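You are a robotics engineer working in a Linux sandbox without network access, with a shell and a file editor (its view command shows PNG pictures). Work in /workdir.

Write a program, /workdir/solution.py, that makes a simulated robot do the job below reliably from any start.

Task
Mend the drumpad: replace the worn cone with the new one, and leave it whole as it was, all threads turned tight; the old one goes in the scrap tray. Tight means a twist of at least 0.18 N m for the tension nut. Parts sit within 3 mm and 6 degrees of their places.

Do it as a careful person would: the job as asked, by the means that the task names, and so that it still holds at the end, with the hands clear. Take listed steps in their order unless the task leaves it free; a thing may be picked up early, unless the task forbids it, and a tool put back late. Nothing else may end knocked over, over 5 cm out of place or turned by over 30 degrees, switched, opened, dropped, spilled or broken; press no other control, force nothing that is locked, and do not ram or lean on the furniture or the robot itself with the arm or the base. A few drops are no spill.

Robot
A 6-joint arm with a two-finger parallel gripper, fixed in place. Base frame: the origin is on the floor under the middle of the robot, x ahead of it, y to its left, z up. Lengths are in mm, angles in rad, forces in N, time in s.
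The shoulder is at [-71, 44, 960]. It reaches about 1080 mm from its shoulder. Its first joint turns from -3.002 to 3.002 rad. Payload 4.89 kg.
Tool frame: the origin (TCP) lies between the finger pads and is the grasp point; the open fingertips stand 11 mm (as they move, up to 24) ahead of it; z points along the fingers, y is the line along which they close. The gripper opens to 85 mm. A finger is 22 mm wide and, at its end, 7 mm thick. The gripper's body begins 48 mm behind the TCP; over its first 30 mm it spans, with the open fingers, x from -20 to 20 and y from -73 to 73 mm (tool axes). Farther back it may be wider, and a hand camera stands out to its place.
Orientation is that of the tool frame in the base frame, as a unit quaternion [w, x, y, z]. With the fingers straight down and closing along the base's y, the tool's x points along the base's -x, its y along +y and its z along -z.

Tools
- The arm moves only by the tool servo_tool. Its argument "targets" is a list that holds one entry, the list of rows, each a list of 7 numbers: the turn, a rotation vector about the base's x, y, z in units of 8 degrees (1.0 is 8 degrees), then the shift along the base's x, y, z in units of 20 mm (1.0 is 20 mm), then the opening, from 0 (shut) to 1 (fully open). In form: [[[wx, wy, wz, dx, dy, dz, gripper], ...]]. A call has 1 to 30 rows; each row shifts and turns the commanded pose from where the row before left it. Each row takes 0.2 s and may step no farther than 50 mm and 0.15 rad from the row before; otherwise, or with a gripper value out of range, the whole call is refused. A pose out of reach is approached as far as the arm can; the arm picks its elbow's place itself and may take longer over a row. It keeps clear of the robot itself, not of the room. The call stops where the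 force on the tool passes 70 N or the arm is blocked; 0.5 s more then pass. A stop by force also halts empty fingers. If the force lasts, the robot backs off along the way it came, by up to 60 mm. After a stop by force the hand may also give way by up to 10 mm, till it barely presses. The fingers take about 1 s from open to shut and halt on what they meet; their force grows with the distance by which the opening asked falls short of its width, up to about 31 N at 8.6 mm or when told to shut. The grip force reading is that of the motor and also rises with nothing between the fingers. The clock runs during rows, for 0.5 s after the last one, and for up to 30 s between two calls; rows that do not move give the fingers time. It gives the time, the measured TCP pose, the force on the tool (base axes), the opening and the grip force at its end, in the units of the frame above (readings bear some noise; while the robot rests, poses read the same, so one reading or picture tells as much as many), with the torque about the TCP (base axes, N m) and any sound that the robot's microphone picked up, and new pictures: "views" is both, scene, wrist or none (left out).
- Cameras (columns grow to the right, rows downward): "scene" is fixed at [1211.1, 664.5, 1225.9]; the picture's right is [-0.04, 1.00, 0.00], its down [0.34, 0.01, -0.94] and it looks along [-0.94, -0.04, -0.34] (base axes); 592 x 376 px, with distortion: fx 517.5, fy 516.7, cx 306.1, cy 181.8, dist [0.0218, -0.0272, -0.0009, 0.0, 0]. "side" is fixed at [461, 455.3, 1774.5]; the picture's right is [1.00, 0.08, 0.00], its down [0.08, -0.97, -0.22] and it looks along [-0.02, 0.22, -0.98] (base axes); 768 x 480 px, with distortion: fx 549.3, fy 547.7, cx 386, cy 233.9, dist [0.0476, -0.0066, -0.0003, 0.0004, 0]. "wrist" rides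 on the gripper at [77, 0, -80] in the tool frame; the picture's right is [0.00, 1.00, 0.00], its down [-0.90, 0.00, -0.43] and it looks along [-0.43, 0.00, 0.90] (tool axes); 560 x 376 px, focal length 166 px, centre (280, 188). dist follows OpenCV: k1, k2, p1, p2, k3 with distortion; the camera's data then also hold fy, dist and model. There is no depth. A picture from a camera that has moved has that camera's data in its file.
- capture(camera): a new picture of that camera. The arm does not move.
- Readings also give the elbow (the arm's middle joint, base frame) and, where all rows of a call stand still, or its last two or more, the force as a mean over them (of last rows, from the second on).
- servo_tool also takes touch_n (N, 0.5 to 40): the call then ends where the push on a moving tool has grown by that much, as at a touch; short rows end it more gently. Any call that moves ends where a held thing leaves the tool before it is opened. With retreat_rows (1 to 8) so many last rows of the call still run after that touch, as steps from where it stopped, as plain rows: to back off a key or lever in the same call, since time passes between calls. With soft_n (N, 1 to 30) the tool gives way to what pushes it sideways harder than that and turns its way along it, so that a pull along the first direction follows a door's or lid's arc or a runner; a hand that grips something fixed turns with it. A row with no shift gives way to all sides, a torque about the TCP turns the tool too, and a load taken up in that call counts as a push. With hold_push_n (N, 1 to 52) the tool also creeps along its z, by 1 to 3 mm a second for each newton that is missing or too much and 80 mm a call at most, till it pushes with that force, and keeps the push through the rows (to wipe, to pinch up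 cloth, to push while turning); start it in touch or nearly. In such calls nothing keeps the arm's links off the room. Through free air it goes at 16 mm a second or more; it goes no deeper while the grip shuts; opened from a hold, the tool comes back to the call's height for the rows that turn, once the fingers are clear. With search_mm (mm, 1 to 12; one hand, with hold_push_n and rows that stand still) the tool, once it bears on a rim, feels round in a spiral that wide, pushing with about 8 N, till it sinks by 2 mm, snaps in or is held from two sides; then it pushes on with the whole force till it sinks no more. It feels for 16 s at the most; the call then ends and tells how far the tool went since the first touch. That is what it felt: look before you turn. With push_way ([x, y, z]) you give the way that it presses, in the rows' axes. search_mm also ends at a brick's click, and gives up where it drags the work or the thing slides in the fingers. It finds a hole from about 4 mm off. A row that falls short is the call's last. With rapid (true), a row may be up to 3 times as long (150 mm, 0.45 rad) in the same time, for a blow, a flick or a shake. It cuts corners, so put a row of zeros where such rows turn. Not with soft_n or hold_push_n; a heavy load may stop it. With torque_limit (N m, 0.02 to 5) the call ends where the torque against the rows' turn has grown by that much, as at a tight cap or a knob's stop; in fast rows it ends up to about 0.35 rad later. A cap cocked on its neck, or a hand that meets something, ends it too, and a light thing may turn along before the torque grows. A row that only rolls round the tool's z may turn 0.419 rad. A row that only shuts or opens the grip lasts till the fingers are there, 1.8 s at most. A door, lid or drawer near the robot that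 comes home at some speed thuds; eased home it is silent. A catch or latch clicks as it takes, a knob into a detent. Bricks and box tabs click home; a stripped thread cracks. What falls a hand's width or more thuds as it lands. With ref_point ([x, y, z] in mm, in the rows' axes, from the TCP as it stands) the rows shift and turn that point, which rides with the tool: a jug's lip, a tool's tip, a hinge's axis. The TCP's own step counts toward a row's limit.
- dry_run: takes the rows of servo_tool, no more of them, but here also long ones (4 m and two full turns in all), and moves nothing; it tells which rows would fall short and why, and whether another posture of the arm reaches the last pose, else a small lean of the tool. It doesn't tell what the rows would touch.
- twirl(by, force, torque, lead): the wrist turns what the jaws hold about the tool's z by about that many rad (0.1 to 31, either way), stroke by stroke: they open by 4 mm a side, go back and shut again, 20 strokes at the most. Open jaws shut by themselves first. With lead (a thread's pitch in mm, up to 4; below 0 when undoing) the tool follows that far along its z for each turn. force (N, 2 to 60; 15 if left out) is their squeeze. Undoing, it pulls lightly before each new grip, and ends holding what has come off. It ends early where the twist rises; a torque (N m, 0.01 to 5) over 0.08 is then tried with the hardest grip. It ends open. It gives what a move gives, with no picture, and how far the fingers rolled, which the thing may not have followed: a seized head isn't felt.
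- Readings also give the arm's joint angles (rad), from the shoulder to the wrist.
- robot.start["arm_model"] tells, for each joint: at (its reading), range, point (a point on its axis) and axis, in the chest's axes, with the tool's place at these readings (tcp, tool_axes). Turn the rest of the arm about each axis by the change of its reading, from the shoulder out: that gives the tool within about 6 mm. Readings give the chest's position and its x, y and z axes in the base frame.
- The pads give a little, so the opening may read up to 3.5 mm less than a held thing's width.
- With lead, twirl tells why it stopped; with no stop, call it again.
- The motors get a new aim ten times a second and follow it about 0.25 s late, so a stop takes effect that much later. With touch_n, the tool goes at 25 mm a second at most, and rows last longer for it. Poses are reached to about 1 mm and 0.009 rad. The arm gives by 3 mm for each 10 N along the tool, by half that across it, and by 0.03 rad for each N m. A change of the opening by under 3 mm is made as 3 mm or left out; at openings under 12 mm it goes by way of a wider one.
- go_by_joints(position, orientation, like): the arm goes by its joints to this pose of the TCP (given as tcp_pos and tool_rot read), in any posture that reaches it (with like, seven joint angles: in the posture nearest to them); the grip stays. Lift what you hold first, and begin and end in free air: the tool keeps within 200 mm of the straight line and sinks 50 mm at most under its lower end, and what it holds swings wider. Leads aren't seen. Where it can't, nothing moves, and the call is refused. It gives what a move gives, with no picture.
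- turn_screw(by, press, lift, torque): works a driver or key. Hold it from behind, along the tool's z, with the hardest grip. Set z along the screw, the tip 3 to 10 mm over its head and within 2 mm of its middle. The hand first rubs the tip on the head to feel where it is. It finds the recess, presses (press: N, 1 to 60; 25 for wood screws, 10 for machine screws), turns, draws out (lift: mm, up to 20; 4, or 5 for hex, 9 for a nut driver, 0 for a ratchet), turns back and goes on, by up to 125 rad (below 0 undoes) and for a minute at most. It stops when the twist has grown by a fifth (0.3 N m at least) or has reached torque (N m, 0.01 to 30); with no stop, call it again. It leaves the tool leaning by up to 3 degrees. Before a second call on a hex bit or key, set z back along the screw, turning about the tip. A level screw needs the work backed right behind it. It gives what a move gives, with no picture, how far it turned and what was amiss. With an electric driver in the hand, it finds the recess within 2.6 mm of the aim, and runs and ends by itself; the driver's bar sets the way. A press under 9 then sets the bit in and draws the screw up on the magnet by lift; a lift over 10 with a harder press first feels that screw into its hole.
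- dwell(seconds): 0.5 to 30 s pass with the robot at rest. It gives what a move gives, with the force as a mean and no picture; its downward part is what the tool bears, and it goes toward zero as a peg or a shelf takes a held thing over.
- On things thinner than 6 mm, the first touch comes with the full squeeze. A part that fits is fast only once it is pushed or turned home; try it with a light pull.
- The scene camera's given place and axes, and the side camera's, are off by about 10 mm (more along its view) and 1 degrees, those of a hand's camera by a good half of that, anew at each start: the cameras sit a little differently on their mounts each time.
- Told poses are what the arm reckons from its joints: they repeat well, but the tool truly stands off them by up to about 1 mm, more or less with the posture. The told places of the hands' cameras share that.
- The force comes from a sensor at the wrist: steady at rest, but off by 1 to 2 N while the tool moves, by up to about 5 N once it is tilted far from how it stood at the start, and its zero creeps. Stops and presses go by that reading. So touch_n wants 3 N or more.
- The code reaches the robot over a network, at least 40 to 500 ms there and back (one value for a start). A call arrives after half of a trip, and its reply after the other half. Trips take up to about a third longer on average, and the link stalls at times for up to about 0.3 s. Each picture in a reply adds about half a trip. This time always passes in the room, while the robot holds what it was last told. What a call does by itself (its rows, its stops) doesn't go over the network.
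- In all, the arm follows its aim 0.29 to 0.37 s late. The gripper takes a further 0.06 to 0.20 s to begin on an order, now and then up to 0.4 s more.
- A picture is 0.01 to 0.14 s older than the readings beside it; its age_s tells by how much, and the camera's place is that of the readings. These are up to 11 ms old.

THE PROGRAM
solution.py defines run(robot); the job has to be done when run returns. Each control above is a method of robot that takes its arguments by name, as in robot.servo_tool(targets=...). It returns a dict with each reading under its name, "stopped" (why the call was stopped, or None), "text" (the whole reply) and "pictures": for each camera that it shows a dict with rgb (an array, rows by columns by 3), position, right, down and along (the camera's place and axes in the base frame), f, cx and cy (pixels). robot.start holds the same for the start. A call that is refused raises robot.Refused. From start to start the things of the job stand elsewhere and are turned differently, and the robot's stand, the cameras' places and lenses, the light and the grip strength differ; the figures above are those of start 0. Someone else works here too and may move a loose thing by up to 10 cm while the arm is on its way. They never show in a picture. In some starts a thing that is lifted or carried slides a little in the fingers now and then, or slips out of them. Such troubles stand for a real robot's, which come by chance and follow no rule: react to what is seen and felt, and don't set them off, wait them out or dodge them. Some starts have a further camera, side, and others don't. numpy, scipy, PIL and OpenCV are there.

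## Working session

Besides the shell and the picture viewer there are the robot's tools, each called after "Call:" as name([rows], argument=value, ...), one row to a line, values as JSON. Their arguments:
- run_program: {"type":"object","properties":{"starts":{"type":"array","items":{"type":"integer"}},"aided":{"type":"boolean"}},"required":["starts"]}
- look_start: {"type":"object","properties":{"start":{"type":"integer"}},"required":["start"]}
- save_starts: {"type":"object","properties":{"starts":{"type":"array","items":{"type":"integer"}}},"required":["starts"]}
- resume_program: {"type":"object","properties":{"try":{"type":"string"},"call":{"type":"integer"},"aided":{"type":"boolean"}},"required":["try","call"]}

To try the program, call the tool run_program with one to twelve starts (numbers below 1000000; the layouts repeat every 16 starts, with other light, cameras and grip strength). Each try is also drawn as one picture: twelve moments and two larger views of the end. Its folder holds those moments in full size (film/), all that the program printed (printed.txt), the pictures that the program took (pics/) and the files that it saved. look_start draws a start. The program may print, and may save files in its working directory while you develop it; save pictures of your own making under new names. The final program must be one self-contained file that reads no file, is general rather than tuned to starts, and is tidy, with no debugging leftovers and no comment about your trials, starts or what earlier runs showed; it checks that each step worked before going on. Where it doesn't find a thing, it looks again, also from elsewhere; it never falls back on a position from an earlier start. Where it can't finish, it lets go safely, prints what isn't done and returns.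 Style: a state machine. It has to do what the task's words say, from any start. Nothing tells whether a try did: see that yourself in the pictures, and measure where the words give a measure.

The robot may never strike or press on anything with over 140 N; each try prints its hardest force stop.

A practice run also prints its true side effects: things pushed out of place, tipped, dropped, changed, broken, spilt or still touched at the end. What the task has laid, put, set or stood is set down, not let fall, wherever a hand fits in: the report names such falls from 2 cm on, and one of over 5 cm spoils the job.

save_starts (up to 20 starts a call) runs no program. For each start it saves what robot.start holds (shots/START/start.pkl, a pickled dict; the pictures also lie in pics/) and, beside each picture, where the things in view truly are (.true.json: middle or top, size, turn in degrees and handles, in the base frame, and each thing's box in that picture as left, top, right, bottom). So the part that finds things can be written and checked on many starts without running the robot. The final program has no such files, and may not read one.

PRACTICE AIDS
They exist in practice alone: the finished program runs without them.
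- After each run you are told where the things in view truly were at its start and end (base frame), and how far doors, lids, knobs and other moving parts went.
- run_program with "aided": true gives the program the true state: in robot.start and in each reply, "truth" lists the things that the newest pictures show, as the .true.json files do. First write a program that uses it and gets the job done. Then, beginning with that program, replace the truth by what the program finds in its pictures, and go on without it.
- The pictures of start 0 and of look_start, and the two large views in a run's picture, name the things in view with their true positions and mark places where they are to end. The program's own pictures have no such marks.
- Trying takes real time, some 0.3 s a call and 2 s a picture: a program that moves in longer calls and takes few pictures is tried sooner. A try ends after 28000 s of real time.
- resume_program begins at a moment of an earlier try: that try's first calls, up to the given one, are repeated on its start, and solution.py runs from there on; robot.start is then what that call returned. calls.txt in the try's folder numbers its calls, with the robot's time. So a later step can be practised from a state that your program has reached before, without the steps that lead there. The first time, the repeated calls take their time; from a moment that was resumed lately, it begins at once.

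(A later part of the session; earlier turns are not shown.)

```bash
cd /workdir; cat src/d_view.py src/e_drum.py
```

```text
# ---------------------------------------------------------------- pictures

def fingertips(width):
    """How far the fingertips stand ahead of the TCP."""
    return 23.5 - 12.5 * (width / 85.0) ** 2.2


class View:
    """A picture with its camera. A mount is a correction of the camera: a shift and a turn in its own axes."""

    def __init__(self, picture, mount=None, width=None):
        self.rgb = np.ascontiguousarray(picture["rgb"], np.float32)
        self.light = np.log(self.rgb.mean(2) + 12.0)
        self.told_place = np.array(picture["position"], float)
        self.told_axes = np.array([picture[name] for name in ("right", "down", "along")], float).T
        self.focal = np.array([picture["f"], picture.get("fy", picture["f"])])
        self.middle = np.array([picture["cx"], picture["cy"]])
        self.dist = picture.get("dist", np.zeros(5))
        self.remount(np.zeros(6) if mount is None else mount)
        self.clear = np.ones(self.light.shape, np.float32)
        if width is not None:
            self.hide_fingers(width)

    def remount(self, mount):
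        self.place = self.told_place + self.told_axes @ mount[:3]
        self.axes = self.told_axes @ turn(mount[3:])

    def within(self, origin, axes):
        """The same view in the frame of a thing."""
        other = copy(self)
        other.place, other.axes = (self.place - origin) @ axes, axes.T @ self.axes
        return other

    def hide_fingers(self, width):
        """Marks the part of a wrist picture that the gripper covers."""
        half, tip = width / 2, fingertips(width)
        for side in (-1, 1):
            self.hide([(x, side * y, z) for x in (-12, 12) for y in (half - 1.5, half + 9) for z in (tip + 1, tip - 40)])
            self.hide([(x, side * y, z) for x in (-12, 20)
                       for y, z in ((half + 1, tip - 38), (half + 25, tip - 44), (half / 4 + 70, -95), (6, -95))])
        self.hide([(x, y, z) for x in (-12, 36) for y in (-40, 40) for z in (-57, -85)])

    def hide(self, tool_points):
        local = (np.array(tool_points, float) - CAMERA_PLACE) @ CAMERA_AXES
        self.clear[self.cover(self.told_place + local @ self.told_axes.T)] = 0.0

    def cover(self, points):
        """The pixels that a convex thing covers."""
        mask = np.zeros(self.light.shape, np.uint8)
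        return cv2.fillConvexPoly(mask, cv2.convexHull(np.round(self.pixels(points)).astype(np.int32)), 1) > 0

    def pixels(self, points):
        local = (points - self.place) @ self.axes
        depth = np.maximum(local[..., 2], 1.0)
        x, y = np.clip(local[..., 0] / depth, -2, 2), np.clip(local[..., 1] / depth, -2, 2)
        k1, k2, p1, p2, k3 = self.dist
        r2 = np.minimum(x * x + y * y, 1.0)
        gain = 1 + r2 * (k1 + r2 * (k2 + r2 * k3))
        bent = np.stack([x * gain + 2 * p1 * x * y + p2 * (r2 + 2 * x * x),
                         y * gain + 2 * p2 * x * y + p1 * (r2 + 2 * y * y)], -1)
        return bent * self.focal + self.middle - 0.5

    def on_level(self, pixels, z):
        """Where the rays of wrist camera pixels meet a level plane."""
        rays = at((pixels + 0.5 - self.middle) / self.focal, 1.0) @ self.axes.T
        return self.place + rays * ((z - self.place[2]) / np.minimum(rays[..., 2], -1e-3))[..., None]

    def sample(self, image, points, beyond=0.0):
        """An image's values at points in space."""
        pixels = self.pixels(points).astype(np.float32).reshape(-1, points.shape[-2], 2)
        values = cv2.remap(image, pixels, None, cv2.INTER_LINEAR, borderMode=cv2.BORDER_CONSTANT, borderValue=beyond)
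        return values.reshape(points.shape[:-1] + image.shape[2:])

    def sees(self, points):
        return self.sample(self.clear, points) > 0.99

    @cached_property
    def edges(self):
        """The edges as a field of vectors at twice their normals' angle, about 1 long on any clear edge."""
        colour = cv2.GaussianBlur(np.log(self.rgb + 25.0), (0, 0), 0.7)
        down, right = np.gradient(colour, axis=(0, 1))
        field = np.dstack([(right ** 2 - down ** 2).mean(2), (2 * right * down).mean(2)])
        scale = cv2.dilate(length(field), np.ones((5, 5))) + FAINT_EDGE ** 2
        return (field * (cv2.erode(self.clear, np.ones((3, 3))) / scale)[..., None]).astype(np.float32)

    def on_edges(self, ends):
        """How well strokes lie along edges, from -1 to 1. Their ends are pixels, in rows of strokes."""
        edges = cv2.remap(self.edges, ends.mean(2).astype(np.float32), None, cv2.INTER_LINEAR)
        return -np.sum(edges * unit(2 * bearing(ends[:, :, 1] - ends[:, :, 0])), axis=-1)

    def light_at(self, points):
        """The light at points in space, nan where they aren't seen."""
        return self.sample(np.where(self.clear > 0, self.light, np.nan).astype(np.float32), points, np.nan)

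    def erase(self, strokes):
        """Takes the edges along some strokes out."""
        lines = np.round(self.pixels(strokes)).astype(np.int32)
        self.edges[cv2.polylines(np.zeros(self.light.shape, np.uint8), lines, False, 1, 2) > 0] = 0.0


def grid(centre, half, step):
    """Level places on a square grid, rows along y and columns along x."""
    ticks = np.arange(-round(half / step), round(half / step) + 1) * step
    return np.stack(np.meshgrid(ticks, ticks), -1) + np.asarray(centre)[:2]


def shifted(image, offset):
    """An image of a grid, read at an offset in cells."""
    matrix = np.array([[1, 0, -offset[0]], [0, 1, -offset[1]]], np.float32)
    return cv2.warpAffine(image, matrix, image.shape[1::-1], borderValue=np.nan)


def peak(score, places):
    index = np.unravel_index(np.argmax(score), score.shape)
    return places[index], float(score[index])


def ring_score(view, places, z):
    """How much each place of a grid looks like the middle of a dark hoop round a light mesh."""
    step = places[0, 1, 0] - places[0, 0, 0]
    light = view.light_at(at(places, z))
    inside = cv2.GaussianBlur(light, (3, 3), 0)
    contrasts = []
    for way in unit(np.arange(20) * TAU / 20) / step:
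        ring = np.fmin(shifted(light, way * (HOOP_RADIUS - 4)), shifted(light, way * (HOOP_RADIUS - 1)))
        contrasts.append(np.minimum(shifted(inside, way * 62), shifted(inside, way * 32)) - ring)
    contrasts = np.sort(np.nan_to_num(np.minimum(contrasts, 0.9)), axis=0)
    return np.maximum(contrasts[1:10].mean(0), 0.0)


def circle(centre, radius, angles):
    return at(centre[:2] + np.asarray(radius)[..., None] * unit(angles), centre[2])


def all_round(count):
    return np.arange(count) * TAU / count


def outline(view, ring, span):
    """Pixels on a ring's outline, within a span of where it is expected, with their weights.

    A ring is a level circle: centre, radius, kind and side. The kind is "lighter" or "darker" (on the outside),
    "either", or "line" for a thin dark stroke. The side is 1 for the part toward the camera, -1 for the rest, 0 for all.
    """
    centre, radius, kind, side = ring
    angles = all_round(144 if radius > 40 else 48)
    pixel = max((centre - view.place) @ view.axes[:, 2], 30.0) / view.focal[0]
    reach = int(3 * span / pixel) + 9
    points = circle(centre, radius + np.arange(-reach, reach + 1)[None, :] * pixel / 3, angles[:, None])
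    light = ndimage.gaussian_filter1d(view.sample(view.light, points), 0.7, axis=0, mode="wrap")
    order = 2 if kind == "line" else 1
    strength = ndimage.gaussian_filter1d(light, 2.4, axis=1, order=order)[:, 8:-8] * 3 ** order
    strength = {"darker": -strength, "either": np.abs(strength)}.get(kind, strength)
    rays, best = np.arange(len(angles)), 1 + np.argmax(strength[:, 1:-1], axis=1)
    before, top, after = (strength[rays, best + k] for k in (-1, 0, 1))
    good = (top > 0.012) & (top > before) & (top > after) & view.sees(points).all(1)
    good &= side * (unit(angles) @ (view.place - centre)[:2] - radius) >= 0
    part = (before - after) / (2 * np.minimum(before + after - 2 * top, -1e-9))
    found = points[rays, best + 8] + part[:, None] * (points[rays, best + 9] - points[rays, best + 8])
    return view.pixels(found[good]), np.sqrt(np.minimum(top[good] / 0.06, 1.0) / len(angles))


def misfit(view, ring, pixels):
    """How far outline pixels lie off a ring, in pixels, with strays toned down."""
    centre, radius = ring[:2]
    points = view.on_level(pixels, centre[2])
    off = (length(points[:, :2] - centre[:2]) - radius) * view.focal[0] / ((points - view.place) @ view.axes[:, 2])
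    return off / (1 + (off / 0.5) ** 2) ** 0.25


def contrast(kind, inner, middle, outer):
    """How much the light across an outline looks like a kind of outline."""
    step = np.minimum(inner, outer) - middle if kind == "line" else outer - inner
    return np.nan_to_num(np.clip({"darker": -step, "either": np.abs(step)}.get(kind, step), -0.1, 0.22))


def circle_score(view, places, z, radius, kind, least_gap=0.0):
    """How clearly a circle's outline shows round each place of a grid."""
    step = places[0, 1, 0] - places[0, 0, 0]
    gap = max(1.2 * ((at(places.mean((0, 1)), z) - view.place) @ view.axes[:, 2]) / view.focal[0], step, least_gap)
    light = view.light_at(at(places, z))
    return sum(contrast(kind, *(shifted(light, way * (radius + k * gap)) for k in (-1, 0, 1))) for way in unit(all_round(24)) / step) / 24


def find_spot(view, near, z, half):
    """The middle of a head whose mesh is at z, by the hoop and then by the small circle, and how clear the hoop is."""
    places = grid(near, half + 100, 2.0)
    rough, score = peak(ring_score(view, places, z + 13) * (length(places - near[:2]) < half), places)
    places = grid(rough, 30, 0.5)
    return peak(circle_score(view, places, z, SPOT_RADIUS, "line") * (length(places - rough) < 12), places)[0], score


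class RingFit:
    """Fits values to the outlines of rings in some views. Subclasses give the rings and the views for the values."""

    def __init__(self, views, guess, spread):
        self.views, self.guess, self.spread = views, np.array(guess, float), np.array(spread, float)
        self.values, self.marks = self.guess.copy(), []

    def seen_from(self, values):
        return self.views

    def refine(self, spans, count=None):
        for span in spans:
            self.solve([(v, r, *outline(view, ring, span)) for v, view in enumerate(self.seen_from(self.values))
                        for r, ring in enumerate(self.rings(self.values)[:count])])
        return self

    def misfits(self, values):
        views, rings = self.seen_from(values), self.rings(values)
        return [misfit(views[v], rings[r], pixels) for v, r, pixels, _ in self.marks]

    def solve(self, marks):
        def residuals(change):
            values = self.guess + change * self.spread
            return np.concatenate([off * mark[3] for off, mark in zip(self.misfits(values), marks)] + [change * 0.1])

        self.marks = marks
        self.values = self.guess + least_squares(residuals, (self.values - self.guess) / self.spread).x * self.spread

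    def support(self, *rings):
        """The share of some rings' outline that shows where the fit puts it, as a mean over the views."""
        return sum(np.sum(mark[3][np.abs(off) < 0.55] ** 2)
                   for off, mark in zip(self.misfits(self.values), self.marks) if mark[1] in rings) / len(self.views)


def head_rings(origin):
    """The rings of the hoop and the head, over the point of the table under the drum's middle."""
    return [(origin + UP * MESH_HEIGHT, SPOT_RADIUS, "line", 0),
            (origin + UP * HOOP_TOP, HOOP_RADIUS, "lighter", -1), (origin + UP * RIM_TOP, RIM_RADIUS, "darker", -1)]


def best_third(score, places, centre, angles):
    """The bearing at which three places on the circle of studs score best together."""
    cells = (centre + STUD_CIRCLE * unit(angles[:, None] + THIRDS) - places[0, 0]) / (places[0, 1, 0] - places[0, 0, 0])
    return angles[np.argmax(ndimage.map_coordinates(score, cells.T[::-1], order=1).sum(0))]


class DrumFit(RingFit):
    """The wrist camera's mount (6 values), the foot of the drum (3) and the bearing of a nut, from several sides."""

    def __init__(self, views, foot):
        super().__init__(views, [0] * 6 + [*foot, 0], [6, 6, 6, 0.012, 0.012, 0.012, 30, 30, 30, 0.1])
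        spots = [head_rings(at(find_spot(view, foot, foot[2] + MESH_HEIGHT, 40)[0], foot[2]))[0] for view in views]
        self.solve([(v, 0, *outline(view, spot, 2.0)) for v, (view, spot) in enumerate(zip(views, spots))])
        self.refine((3.0, 2.0), 3)
        places = grid(self.values[6:8], 125, 0.7)
        score = sum(circle_score(view, places, self.values[8] + NUT_TOP, NUT_RADIUS, "either") for view in views)
        self.guess[9] = self.values[9] = best_third(score, places, self.values[6:8], all_round(720)[:240])
        self.refine((2.5, 1.5, 1.2))

    def seen_from(self, values):
        for view in self.views:
            view.remount(values[:6])
        return self.views

    def rings(self, values):
        tops = circle(values[6:9] + UP * NUT_TOP, STUD_CIRCLE, values[9] + THIRDS)
        return head_rings(values[6:9]) + [(top, NUT_RADIUS, "either", 0) for top in tops]

    def set_table(self, z):
        """Takes a felt height of the table; the pictures alone can't tell it from the camera's height."""
        self.guess[8] = self.values[8] = z
        self.spread[8] = 0.003
        self.solve(self.marks)
        self.refine((1.5,))


class PoseFit(RingFit):
    """The pose of a thing that has rings round its own axis: the place of a pivot (3 values) and its tilt (2)."""

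    def __init__(self, own_rings, views, middle, axes, pivot, spread):
        tilt = split(axes @ np.diag([1.0, -1.0, -1.0]))[1]
        super().__init__(views, [*pivot, *tilt[:2]], spread)
        self.own_rings, self.lever, self.level_axes = own_rings, turn(-tilt) @ (middle - pivot), turn(-tilt) @ axes

    def frame(self, values):
        tilt = turn(at(values[3:], 0.0))
        return values[:3] + tilt @ self.lever, tilt @ self.level_axes

    def seen_from(self, values):
        return [view.within(*self.frame(values)) for view in self.views]

    def rings(self, values):
        return self.own_rings
```

```bash
cd /workdir; cat src/f_things.py
```

```text
# ---------------------------------------------------------------- the things

def posts(xy, radius, top):
    """Upright cylinders that stand for a thing when poses are planned: x, y, radius and the z of the top."""
    xy = np.reshape(xy, (-1, 2))
    return np.column_stack([xy, np.broadcast_to(radius, len(xy)), np.broadcast_to(top, len(xy))])


def strokes_of(curves):
    return np.vstack([np.stack([curve[:-1], curve[1:]], 1) for curve in curves])


def closed_ring(radius, height):
    return at(radius * unit(np.linspace(0, TAU, int(min(2.5 * radius, 70)) + 4)), height)


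class Thing:
    """A rigid thing at a pose. Subclasses give its contour as short strokes and points on its outside, in its own axes."""

    colour = None

    def __init__(self, name, middle=(0.0, 0.0, 0.0), way=0.0):
        self.name, self.middle, self.axes = name, np.array(middle, float), turn(UP * way)

    def posed(self, middle, axes):
        other = copy(self)
        other.middle, other.axes = middle, axes
        return other

    @property
    def tilt(self):
        return np.arccos(np.clip(self.axes[2, 2], -1, 1))

    @property
    def way(self):
        """The bearing of the x axis; a thing that is not upright leans that way."""
        return bearing(self.axes[:, 1]) - np.pi / 2

    def parts(self):
        return [self]

    def points(self):
        return self.middle + self.outside() @ self.axes.T

    def strokes(self, view):
        return self.middle + self.contour((view.place - self.middle) @ self.axes) @ self.axes.T

    def match(self, views, shifts=np.zeros((1, 3))):
        """How well the contour lies on edges, with the thing shifted by each of some vectors."""
        score, total = np.zeros(len(shifts)), 0.0
        for view in views:
            strokes = self.strokes(view)
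            ends = view.pixels(strokes[view.sees(strokes).all(1)]).astype(np.float32)
            if len(ends):
                steps = ends[:, 1] - ends[:, 0]
                moves = (view.pixels(self.middle + shifts) - view.pixels(self.middle)).astype(np.float32)
                edges = cv2.remap(view.edges, ends.mean(1) + moves[:, None], None, cv2.INTER_LINEAR)
                score -= np.tensordot(edges, unit(2 * bearing(steps)) * length(steps)[:, None], 2)
                total += length(steps).sum()
        return score / np.sqrt((total + 30) * 100 * len(views))

    def adjusted(self, views, half, step, turns=(0.0,)):
        """The best match nearby, shifted on the level and turned, with its score."""
        shifts = at(grid((0, 0), half, step).reshape(-1, 2), 0.0)
        turned = [turn(UP * change) @ self.axes for change in turns]
        scores = np.array([self.posed(self.middle, axes).match(views, shifts) for axes in turned])
        row, column = np.unravel_index(np.argmax(scores), scores.shape)
        return self.posed(self.middle + shifts[column], turned[row]), float(scores[row, column])


class Tray(Thing):
    colour, CLEAR, FAINT = "red", 0.3, 0.25

    @staticmethod
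    def rim(half):
        ways = unit(np.linspace(0, TAU, 73))
        return at(half * ways / np.sum(ways ** 12, 1)[:, None] ** (1 / 12), TRAY_TOP)

    def contour(self, eye):
        return strokes_of([self.rim(TRAY_HALF), self.rim(TRAY_HALF - 3)])

    def outside(self):
        return self.rim(TRAY_HALF - 2)

    def posts(self):
        return posts(self.points()[:, :2], 4, self.middle[2] + TRAY_TOP)

    def contains(self, point):
        return np.abs((point - self.middle) @ self.axes)[:2].max() < TRAY_HALF - 6

    def recognised(self, views, place, half):
        tray = self.posed(place, np.eye(3)).adjusted(views, half, 2.0, all_round(96)[:24])[0]
        return tray.adjusted(views, 3, 0.5, np.arange(-3, 4) * 0.02)


class Piece(Thing):
    """A small turned part that rests at one of some tilts.

    Its profile gives radius and height from the foot up. A hold gives, for one of those tilts, a height on the
    piece's axis, the place of that point between the pads, the width there and the leans of the hand, the best first.
    """

    def __init__(self, name, colour=None):
        super().__init__(name)
        self.colour = colour
        self.radii, self.heights = np.array(self.PROFILE).T
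        self.half = self.heights[-1] / 2

    def resting(self, place, tilt=0.0, way=0.0):
        lowest = np.min((self.heights - self.half) * np.cos(tilt) - self.radii * np.sin(tilt))
        return self.posed(place - UP * lowest, turn(UP * way) @ turn([0.0, tilt, 0.0]))

    def resting_tilt(self):
        return min(self.HOLDS, key=lambda tilt: abs(tilt - self.tilt))

    def lies(self):
        return 0 < self.resting_tilt() < np.pi

    def point(self, height):
        return self.middle + self.axes[:, 2] * (height - self.half)

    def outside(self):
        return np.vstack([at(radius * unit(all_round(12)), height - self.half) for radius, height in self.PROFILE])

    def posts(self):
        middles = np.array([self.point(height) for height in self.heights])
        return posts(middles[:, :2], self.radii + 1, middles[:, 2] + self.radii * np.sin(self.tilt))

    def contour(self, eye):
        eye = eye + UP * self.half
        curves = [closed_ring(*rim) for rim in self.RIMS]
        for (r0, h0), (r1, h1) in zip(self.PROFILE, self.PROFILE[1:]):
            cosine = (r0 + (r1 - r0) / max(h1 - h0, 1e-6) * (eye[2] - h0)) / max(length(eye[:2]), 1e-6)
            for side in (-1, 1) if abs(cosine) < 1 and h1 > h0 else ():
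                way = unit(bearing(eye) + side * np.arccos(cosine))
                curves.append(np.linspace(at(r0 * way, h0), at(r1 * way, h1), int((h1 - h0) / 2.5) + 2))
        strokes = strokes_of(curves)
        middles = strokes.mean(1, keepdims=True)
        rays = middles + (eye - middles) / length(eye - middles)[..., None] * np.arange(1.5, 44, 1.5)[:, None]
        hidden = length(rays[..., :2]) < np.interp(rays[..., 2], self.heights, self.radii, 0, 0) - 0.6
        return strokes[~hidden.any(1)] - UP * self.half

    def fitted(self, views, half):
        turns = np.arange(-3, 4) if self.lies() else np.zeros(1)
        return self.adjusted(views, half, 1.0, turns * 0.1)[0].adjusted(views, 1.5, 0.25, turns * 0.03)

    def recognised(self, views, place, half):
        """The resting pose near a place that matches best, with its score."""
        poses = [self.resting(place, tilt) for tilt in self.HOLDS]
        rough = [pose.adjusted(views, half, 1.5, all_round(24 if pose.lies() else 1))[0] for pose in poses]
        return max((piece.fitted(views, 3) for piece in rough), key=lambda found: found[1])


class Nut(Piece):
    PROFILE = ((7.1, 0.0), (7.1, 24.0), (NUT_RADIUS, 24.0), (NUT_RADIUS, NUT_LENGTH))
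    RIMS = ((3.0, 0.0), PROFILE[0], *PROFILE[2:])
    HOLDS = {0.0: (38.0, (0.0, 0.0, 0.0), 25.6, (0.0, 0.14, 0.28, -0.14, -0.28, 0.4, -0.4)),
             1.33: (29.5, (-3.0, 0.0, 15.0), 25.6, (-0.84, -0.72, -0.95, -0.62, -0.3, 0.0, 0.3)),
             np.pi / 2: (29.5, (-3.0, 0.0, 15.0), 25.6, (-0.84, -0.95, -0.72, -0.62, -0.3, 0.0, 0.3)),
             np.pi: (7.5, (-5.0, 0.0, 17.7), 14.2, (0.7, 0.62, 0.3, 0.0, -0.3))}
    LET_GO_TILTS, OPENING, SQUEEZE, CLEAR, FAINT = (0.0, 0.1, 1.55), 46.0, 0.0, 0.2, 0.12


class Cone(Piece):
    PROFILE = RIMS = ((17.5, 0.0), (17.5, 17.0), (5.0, 36.0))
    HOLDS = {0.0: (12.0, (0.0, 0.0, 16.0), 27.0, (0.0, 0.12, 0.22, 0.35, -0.22, 0.5, -0.35, -0.5)),
             np.pi / 2: (10.0, (-3.0, 0.0, 11.5), 27.0, (-0.84, -0.72, -0.6, -0.3, 0.0, 0.3)),
             2.15: (10.0, (-3.0, 0.0, 11.5), 27.0, (-0.95, -0.6, -0.3, 0.0, 0.3))}
    LET_GO_TILTS, OPENING, SQUEEZE, CLEAR, FAINT = (0.0, 0.3, 0.55, np.pi / 2), 50.0, 23.0, 0.25, 0.2


class Round(Thing):
    """The head, the hoop or both. The middle is that of the mesh, and the x axis points at an ear.

    An outline gives height, radius, kind and side of a ring. The wall, between two radii, is where the fingers pinch.
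    """

    CLEAR, FAINT = 0.6, 0.5

    def __init__(self, middle, axes):
        self.name, self.middle, self.axes = type(self).__name__.lower(), middle, axes

    def own_ears(self):
        return at(STUD_CIRCLE * unit(self.EARS), EAR_TOP - MESH_HEIGHT)

    def own_rings(self):
        return [(UP * (height - MESH_HEIGHT), *rest) for height, *rest in self.OUTLINES]

    def contour(self, eye):
        return strokes_of([centre + closed_ring(radius, 0.0) for centre, radius, _, _ in self.own_rings()])

    def outside(self):
        mesh = closed_ring(45.0, 0.0)[::4] if self.MESH else np.empty((0, 3))
        return np.vstack([closed_ring(HOOP_RADIUS, self.FOOT - MESH_HEIGHT), mesh, self.own_ears() * 1.1 - UP * 4])

    def ears(self):
        return self.middle + self.own_ears() @ self.axes.T

    def posts(self):
        rim, ears = self.middle + closed_ring(np.mean(self.WALL), self.TOP - MESH_HEIGHT) @ self.axes.T, self.ears()
        mesh = posts(self.middle[:2], RIM_BORE, self.middle[2])[:self.MESH]
        return np.vstack([posts(rim[:, :2], 6, rim[:, 2]), posts(ears[:, :2], 10, ears[:, 2]), mesh])

    def covers(self, thing):
        own = self.posts()
        return (cdist(thing.points()[:, :2], own[:, :2]) - own[:, 2]).min() < 3

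    def sits_at(self, other):
        """Whether this is where another part is; the turn counts if both have ears."""
        turned = len(self.EARS) and len(other.EARS) and abs(wrap(self.way - other.way, TAU / 3)) > 0.05
        return length(self.middle - other.middle) < 3.2 and length(self.axes[:, 2] - other.axes[:, 2]) < 0.03 and not turned

    def outline_scores(self, views, middles, axes, width=1.3):
        """How clearly the outlines show, some pixels wide, at each of many poses near this one."""
        scores = np.zeros(len(middles))
        for view, (centre, radius, kind, side) in product(views, self.own_rings()):
            eye, angles = (view.place - self.middle) @ self.axes - centre, all_round(48 if radius > 40 else 20)
            angles = angles[side * (unit(angles) @ eye[:2] - radius) >= 0]
            if len(angles):
                own = circle(centre, radius + np.array([[-1], [0], [1]]) * width * length(eye) / view.focal[0], angles)
                scores += contrast(kind, *(view.light_at(middles[:, None] + points @ axes.swapaxes(1, 2)) for points in own)).sum(1)
        return scores

    def fitted(self, views, spread, pivot=None):
        """The pose that fits the outlines best, and how much of them shows there. The spread is that of a pivot."""
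        fit = PoseFit(self.own_rings(), views, self.middle, self.axes, self.middle if pivot is None else pivot, spread).refine((2.5, 1.5, 1.2))
        return self.posed(*fit.frame(fit.values)), fit.support(*range(len(self.OUTLINES)))

    def with_ears(self, views):
        """The same pose, turned about its axis to where the ears show that the wall doesn't hide."""
        if not len(self.EARS):
            return self
        turns, scores = all_round(1800) - TAU / 6, 0.0
        ears = at(STUD_CIRCLE * unit(turns), EAR_TOP - MESH_HEIGHT)
        strokes = ears[:, None, None] + strokes_of([closed_ring(HOLE_RADIUS, 0.0), closed_ring(EAR_RADIUS, 0.0)])
        for view in (view.within(self.middle, self.axes) for view in views):
            in_sight = np.sum((ears - view.place)[:, :2] * unit(turns), axis=1) < view.place[2] / 2
            scores += (view.on_edges(view.pixels(strokes)).sum(1) * in_sight).reshape(3, -1).sum(0)
        expected = np.abs(turns[:600]) < 0.06
        return self.posed(self.middle, self.axes @ turn(UP * turns[np.argmax(scores * (1 + 0.4 * expected))]))

    def closed_in_on(self, views, middle):
        """The pose near a middle that shows best, by drawing poses at random round the best ones so far."""
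        chance, best, spread = np.random.default_rng(0), np.array([[*middle, 0.0, 0.0]]), np.array([*[self.SLACK] * 3, 0.25, 0.25])
        for narrow in 0.7 ** np.arange(9):
            values = chance.choice(best, 1500) + chance.normal(size=(1500, 5)) * spread * narrow
            middles, axes = values[:, :3], turn(at(values[:, 3:], 0.0)) @ turn(UP * self.way)
            order = np.argsort(-self.posed(middle, self.axes).outline_scores(views, middles, axes, 1.3 + 1.5 * narrow))
            best = values[order[:30]]
        return self.posed(middles[order[0]], axes[order[0]])

    def recognised(self, views, place, half):
        """The pose near a place that fits best, flat or leaning, with its score."""
        height, radius, gap, step = self.DARK_RING
        places, levels = grid(place, half + radius + 8, step), place[2] + np.arange(4, 100, 8)
        scores = np.array([sum(circle_score(view, places, z + height - MESH_HEIGHT, radius, "line", gap) for view in views) for z in levels])
        scores *= length(places - place[:2]) < half
        peaks = np.argwhere(scores == ndimage.maximum_filter(scores, (5, 15, 15)))
        middles = [at(places[row, column], levels[level]) for level, row, column in peaks[np.argsort(-scores[tuple(peaks.T)])[:3]]]
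        part, support = max((self.closed_in_on(views, middle).fitted(views, [4, 4, 4, 0.05, 0.05]) for middle in middles), key=lambda found: found[1])
        return part.with_ears(views), support

    def pinches(self):
        """The grasps on the wall beside an ear, with the camera over that ear."""
        for ear, side in product(THIRDS, (-1, 1)):
            axes = attitude(ear + side * np.pi / 3)
            yield -at(np.mean(self.WALL) * unit(ear - side * np.pi / 6), PINCH_HEIGHT - MESH_HEIGHT) @ axes, axes.T

    def fits_grip(self, width):
        return abs(width - np.ptp(self.WALL)) < 2.2


class Head(Round):
    OUTLINES = ((MESH_HEIGHT, SPOT_RADIUS, "line", 0), (RIM_TOP, RIM_BORE, "either", -1), (RIM_TOP, RIM_RADIUS, "either", -1))
    FOOT, TOP, WALL, MESH, EARS = HEAD_FOOT, RIM_TOP, (RIM_BORE, RIM_RADIUS), True, THIRDS[:0]
    DARK_RING, SLACK = (MESH_HEIGHT, SPOT_RADIUS, 0.0, 1.0), 3.0


class Hoop(Round):
    OUTLINES = ((HOOP_TOP, HOOP_BORE, "lighter", -1), (HOOP_TOP, HOOP_BORE, "darker", 1),
                (HOOP_TOP, HOOP_RADIUS, "either", -1), (HOOP_TOP, HOOP_RADIUS, "darker", 1))
    FOOT, TOP, WALL, MESH, EARS = HOOP_FOOT, HOOP_TOP, (HOOP_BORE, HOOP_RADIUS), False, THIRDS
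    DARK_RING, SLACK = (HOOP_TOP - 3, 84.5, 9.0, 2.0), 10.0


class Stack(Hoop):
    """The head with the hoop on it."""

    OUTLINES = (*Hoop.OUTLINES, Head.OUTLINES[0], (RIM_TOP, RIM_RADIUS, "darker", -1))
    FOOT, WALL, MESH = HEAD_FOOT, (RIM_BORE, HOOP_RADIUS), True

    def parts(self):
        return [Head(self.middle, self.axes), Hoop(self.middle, self.axes)]
```

```bash
cd /workdir; cat src/g_bench.py
```

```text
# ---------------------------------------------------------------- the bench

def find_leaflet(views, centre, table, bearings):
    """The stud behind which the leaflet leans, the distance of its foot and its slant, by where the views agree."""
    across, heights = np.meshgrid(np.arange(-160, 161, 4.0), np.arange(24, 170, 4.0))

    def agreement(plane):
        back, foot, slant = plane
        depth = foot + slant * across + LEAFLET_LEAN * heights
        points = at(centre + across[..., None] * unit(back - np.pi / 2) + depth[..., None] * unit(back), table + heights)
        details = []
        for view in views:
            light = view.sample(view.light, points)
            detail = cv2.GaussianBlur(light, (0, 0), 1.0) - cv2.GaussianBlur(light, (0, 0), 3.0)
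            details.append(np.clip(detail, -0.1, 0.1) * cv2.erode(view.sees(points).astype(np.uint8), np.ones((7, 7))))
        return np.mean(np.sum(details, 0) ** 2 - np.sum(np.square(details), 0))

    back, foot, slant = max(product(bearings, np.arange(112, 260, 7.0), (-0.06, 0.0, 0.06)), key=agreement)
    return max(product([back], foot + np.arange(-6, 7, 2.0), slant + np.arange(-3, 4) * 0.02), key=agreement)


def find_edge(views, centre, table, way):
    """How far the table top goes on from the drum in one direction, as far as the views show."""
    along, outward = np.meshgrid(np.arange(-280, 281, 4.0), np.arange(130, 380, 2.0))
    points = at(centre + outward[..., None] * unit(way) + along[..., None] * unit(way + np.pi / 2), table)
    steps = []
    for view in views:
        colour, seen = cv2.GaussianBlur(np.log(view.sample(view.rgb, points) + 12), (1, 3), 0), view.sees(points)
        steps.append(np.where(seen[4:] & seen[:-4], length(colour[4:] - colour[:-4]), np.nan))
    strength = np.ma.median(np.ma.masked_invalid(np.hstack(steps)), axis=1).filled(0.0)
    return outward[2 + np.argmax(strength), 0] if strength.max() > max(0.1, 3 * np.median(strength)) else outward[-1, 0]


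def hand_points(opening):
    """Points on the outside of the fingers, their links, the gripper's body and the camera, in the tool frame."""
    half, tip = opening / 2, fingertips(opening)
    sections = [(tip, 11, half + 7), (tip - 16, 11, half + 9), (tip - 30, 12, half + 12), (tip - 39, 19, half + 24),
                (tip - 54, 20, half / 2 + 47), (-48, 20, 73), (-70, 20, 73)]
    fingers = [(x * thick, side * (half + (wide - half) * part), z) for z, thick, wide in sections
               for x in (-1, 0, 1) for side in (-1, 1) for part in (0, 0.5, 1)]
    ring = unit(all_round(12))
    body = [at(radius * ring, z) for radius, z in ((40, -62.0), (50, -74.0), (50, -100.0), (50, -130.0), (55, -190.0))]
    return np.vstack([fingers, *body,
                      at(CAMERA_PLACE[:2] + 16 * ring, -66.0), at(CAMERA_PLACE[:2] + 30 * ring, -86.0)])


class Bench:
    """The table, the drum's shell, the leaflet that leans behind it and the things whose places are known."""

    def __init__(self, fit, views):
        self.centre, self.table = fit.values[6:8].copy(), fit.values[8]
        self.back, self.foot, self.slant = find_leaflet(views, self.centre, self.table, fit.values[9] + THIRDS)
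        self.left, self.front, self.right = (find_edge(views, self.centre, self.table, self.back + k * np.pi / 2) for k in (1, 2, 3))
        ring = circle(self.point(self.centre), np.array([[140.0], [160.0], [180.0]]), all_round(60))
        tints = [(np.log(view.sample(view.rgb, ring) + 12) - view.sample(view.light, ring)[..., None])[view.sees(ring)] for view in views]
        self.cast = np.median(np.vstack(tints), axis=0)
        self.build()

    def build(self):
        centre, table, ways = self.centre, self.table, unit(self.back + THIRDS)
        self.frame = np.array([unit(self.back - np.pi / 2), unit(self.back)]).T
        self.studs = dict(zip(NUTS, centre + STUD_CIRCLE * ways))
        self.seat = Stack(self.point(centre, MESH_HEIGHT), turn(UP * self.back))
        self.things, self.decoys = {}, []
        self.posts = {"cup": posts(centre, 21, table + CUP_TOP), "shell": np.vstack([
            posts(centre + 73 * unit(all_round(60)), 4, table + SHELL_TOP),
            posts([self.beside(x, -100) for x in (-18, 0, 18)], 16, table + 8),
            posts([self.beside(x, 0) for x in range(-60, 61, 12)], 12, table + CUP_FLOOR - 3),
            posts(centre + 86 * ways, 13, table + 46), posts(centre + STUD_CIRCLE * ways, 9, table + HEAD_FOOT),
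            posts(centre + STUD_CIRCLE * ways, 4, table + STUD_TOP)])}

    def put(self, thing):
        self.things[thing.name], self.posts[thing.name] = thing, thing.posts()

    def remove(self, name):
        self.posts.pop(name, None)
        return self.things.pop(name, None)

    def shun(self, xy):
        """Keeps things from being put at a place again."""
        self.posts["shunned"] = np.vstack([self.posts.get("shunned", np.empty((0, 4))), posts(xy[:2], 10, self.table + 5)])

    def taken(self, thing):
        """Whether a piece's place is that of a known piece, or of something that only looks like one."""
        others = [*self.things.values(), *self.decoys]
        return isinstance(thing, Piece) and any(isinstance(other, Piece) and length(other.middle - thing.middle) < 20 for other in others)

    def hides(self, thing, view):
        return self.gaps(np.linspace(thing.middle, view.place, 60), (thing.name, "cup", "shunned")).min() < 0

    def on_stud(self, name, rise):
        return Nut(name).resting(self.point(self.studs[name], NUT_TOP - NUT_LENGTH + rise))

    def in_cup(self, cone):
        return cone.resting(self.point(self.centre, CUP_FLOOR))

    def laid(self, part, xy, way):
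        return part.posed(self.point(xy, MESH_HEIGHT - part.FOOT), turn(UP * way))

    def lies_flat(self, part):
        return part.sits_at(self.laid(part, part.middle, part.way))

    def settled(self, part):
        """A round part's pose, made exact if it is on its seat or flat on the table."""
        if part.sits_at(self.seat):
            return part.posed(self.seat.middle, self.seat.axes)
        return self.laid(part, part.middle, part.way) if self.lies_flat(part) else part

    def point(self, xy, height=0.0):
        return at(xy, self.table + height)

    def beside(self, right, back):
        return self.centre + self.frame @ (right, back)

    def before_leaflet(self, points, height=0.0):
        x, y = np.moveaxis((points[..., :2] - self.centre) @ self.frame, -1, 0)
        return self.foot + self.slant * x + LEAFLET_LEAN * height - y

    def inset(self, points):
        """How far places lie inside the table's edges."""
        x, y = np.moveaxis((points[..., :2] - self.centre) @ self.frame, -1, 0)
        return np.minimum(np.minimum(self.left + x, self.right - x), self.front + y)

    def gaps(self, points, skip=()):
        """How far each point in space is from the nearest thing."""
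        others = np.vstack([posts(self.centre, 0, 0)] + [these for name, these in self.posts.items() if name not in skip])
        heights = points[:, 2] - self.table
        apart = cdist(points[:, :2], others[:, :2]) - others[:, 2]
        leaflet = np.maximum(0.89 * self.before_leaflet(points, heights), heights - LEAFLET_TOP)
        return np.minimum(np.maximum(apart, points[:, 2:] - others[:, 3]).min(1), leaflet)

    def floor(self, xy):
        """The point of whatever bears a small thing at a level place."""
        head, tray = self.things.get("stack", self.things.get("head")), self.things.get("tray")
        if head and length(xy[:2] - head.middle[:2]) < RIM_RADIUS:
            return at(xy, head.middle[2])
        if length(xy[:2] - self.centre) < SHELL_RADIUS:
            return self.point(xy, CUP_FLOOR if length(xy[:2] - self.centre) < 16 else SHELL_FLOOR)
        return self.point(xy, TRAY_FLOOR if tray and tray.contains(self.point(xy)) else 0.0)

    def spots(self, radius, inset, skip=()):
        """Places on the table with the gap that a round thing would have to all else there."""
        places = grid(self.centre, 330, 10.0).reshape(-1, 2)
        gaps = np.minimum(self.gaps(self.point(places), skip), length(places - self.centre) - SHELL_RADIUS) - radius
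        free = (gaps > 4) & (self.inset(places) > inset)
        if "tray" in self.things:
            free &= length(places - self.things["tray"].middle[:2]) > TRAY_HALF
        return places[free], gaps[free]

    def uncovered(self, view):
        """The pixels that show none of the things whose places are known."""
        mask = ~view.cover(circle(self.point(self.centre), SHELL_RADIUS, all_round(24)))
        for x, y, radius, top in np.vstack(list(self.posts.values())):
            mask &= ~view.cover(np.vstack([circle(at((x, y), z), radius + 4, all_round(8)) for z in (self.table, top + 2)]))
        return mask & ~view.cover(self.things["tray"].points()) if "tray" in self.things else mask

    def bare(self, view):
        """The pixels that show the table top, but for things whose places aren't known."""
        points = view.on_level(np.moveaxis(np.indices(view.light.shape)[::-1], 0, -1), self.table)
        return (self.inset(points) > 7) & (self.before_leaflet(points) > 6) & self.uncovered(view)

    def changes(self, before, view):
        """How much new detail each pixel shows, against an earlier view from the same pose."""
        old, new = (cv2.GaussianBlur(np.log(each.rgb + 25), (0, 0), 0.8) for each in (before, view))
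        excess = np.maximum(new - cv2.dilate(old, np.ones((3, 3))), cv2.erode(old, np.ones((3, 3))) - new).max(2)
        return np.clip(excess - 0.03, 0.0, 0.12) * length(view.edges) * self.uncovered(view)

    def tinted(self, view, colour):
        red, green, blue = np.moveaxis(np.log(view.rgb + 12) - self.cast, 2, 0)
        return {"blue": (blue - red > 0.3) & (blue - green > 0.1),
                "red": (red - green > 0.35) & (red - 2 * green + blue > 0.25),
                "ochre": (green - blue > 0.25) & (2 * green > red + blue)}[colour]

    def intruder(self, view, place):
        """A coloured thing that shows near a place at which the table should be bare, or None."""
        near = view.cover(circle(place, 70.0, all_round(16))) & self.bare(view) & (view.clear > 0)
        return next((thing for thing in self.things.values() if thing.colour and np.sum(self.tinted(view, thing.colour) & near) > 300), None)

    def peaks(self, views, marks, blur):
        """The places on the table at which the marked pixels of some views meet, the clearest first."""
        places = grid(self.centre, 400, 2.0)
        signs = sum(view.sample(mark.astype(np.float32) * view.clear, self.point(places, 18.0)) for view, mark in zip(views, marks))
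        signs = ndimage.gaussian_filter(signs * (self.inset(places) > 0) * (self.before_leaflet(places) > 0), blur)
        peaks = (signs == ndimage.maximum_filter(signs, 15)) & (signs > 0.15 * signs.max())
        return places[peaks][np.argsort(-signs[peaks])]

    def leads(self, thing, views):
        """Places near which a thing may be, each with how far round it to look."""
        if isinstance(thing, Round):
            return [(self.point(thing.middle), 200)]
        marks = [self.tinted(view, thing.colour) if thing.colour else length(view.edges) * self.bare(view) for view in views]
        if isinstance(thing, Tray):
            return [(self.point(xy), 20) for xy in self.peaks(views, marks, 14)[:6]]
        found = [(self.floor(xy), 20) for xy in (thing.middle, *self.peaks(views, marks, 4)[:6])]
        holders = [(self.floor(self.things[name].middle), half) for name, half in (("stack", 66), ("tray", 36)) if name in self.things]
        return found if thing.colour else found + holders
```

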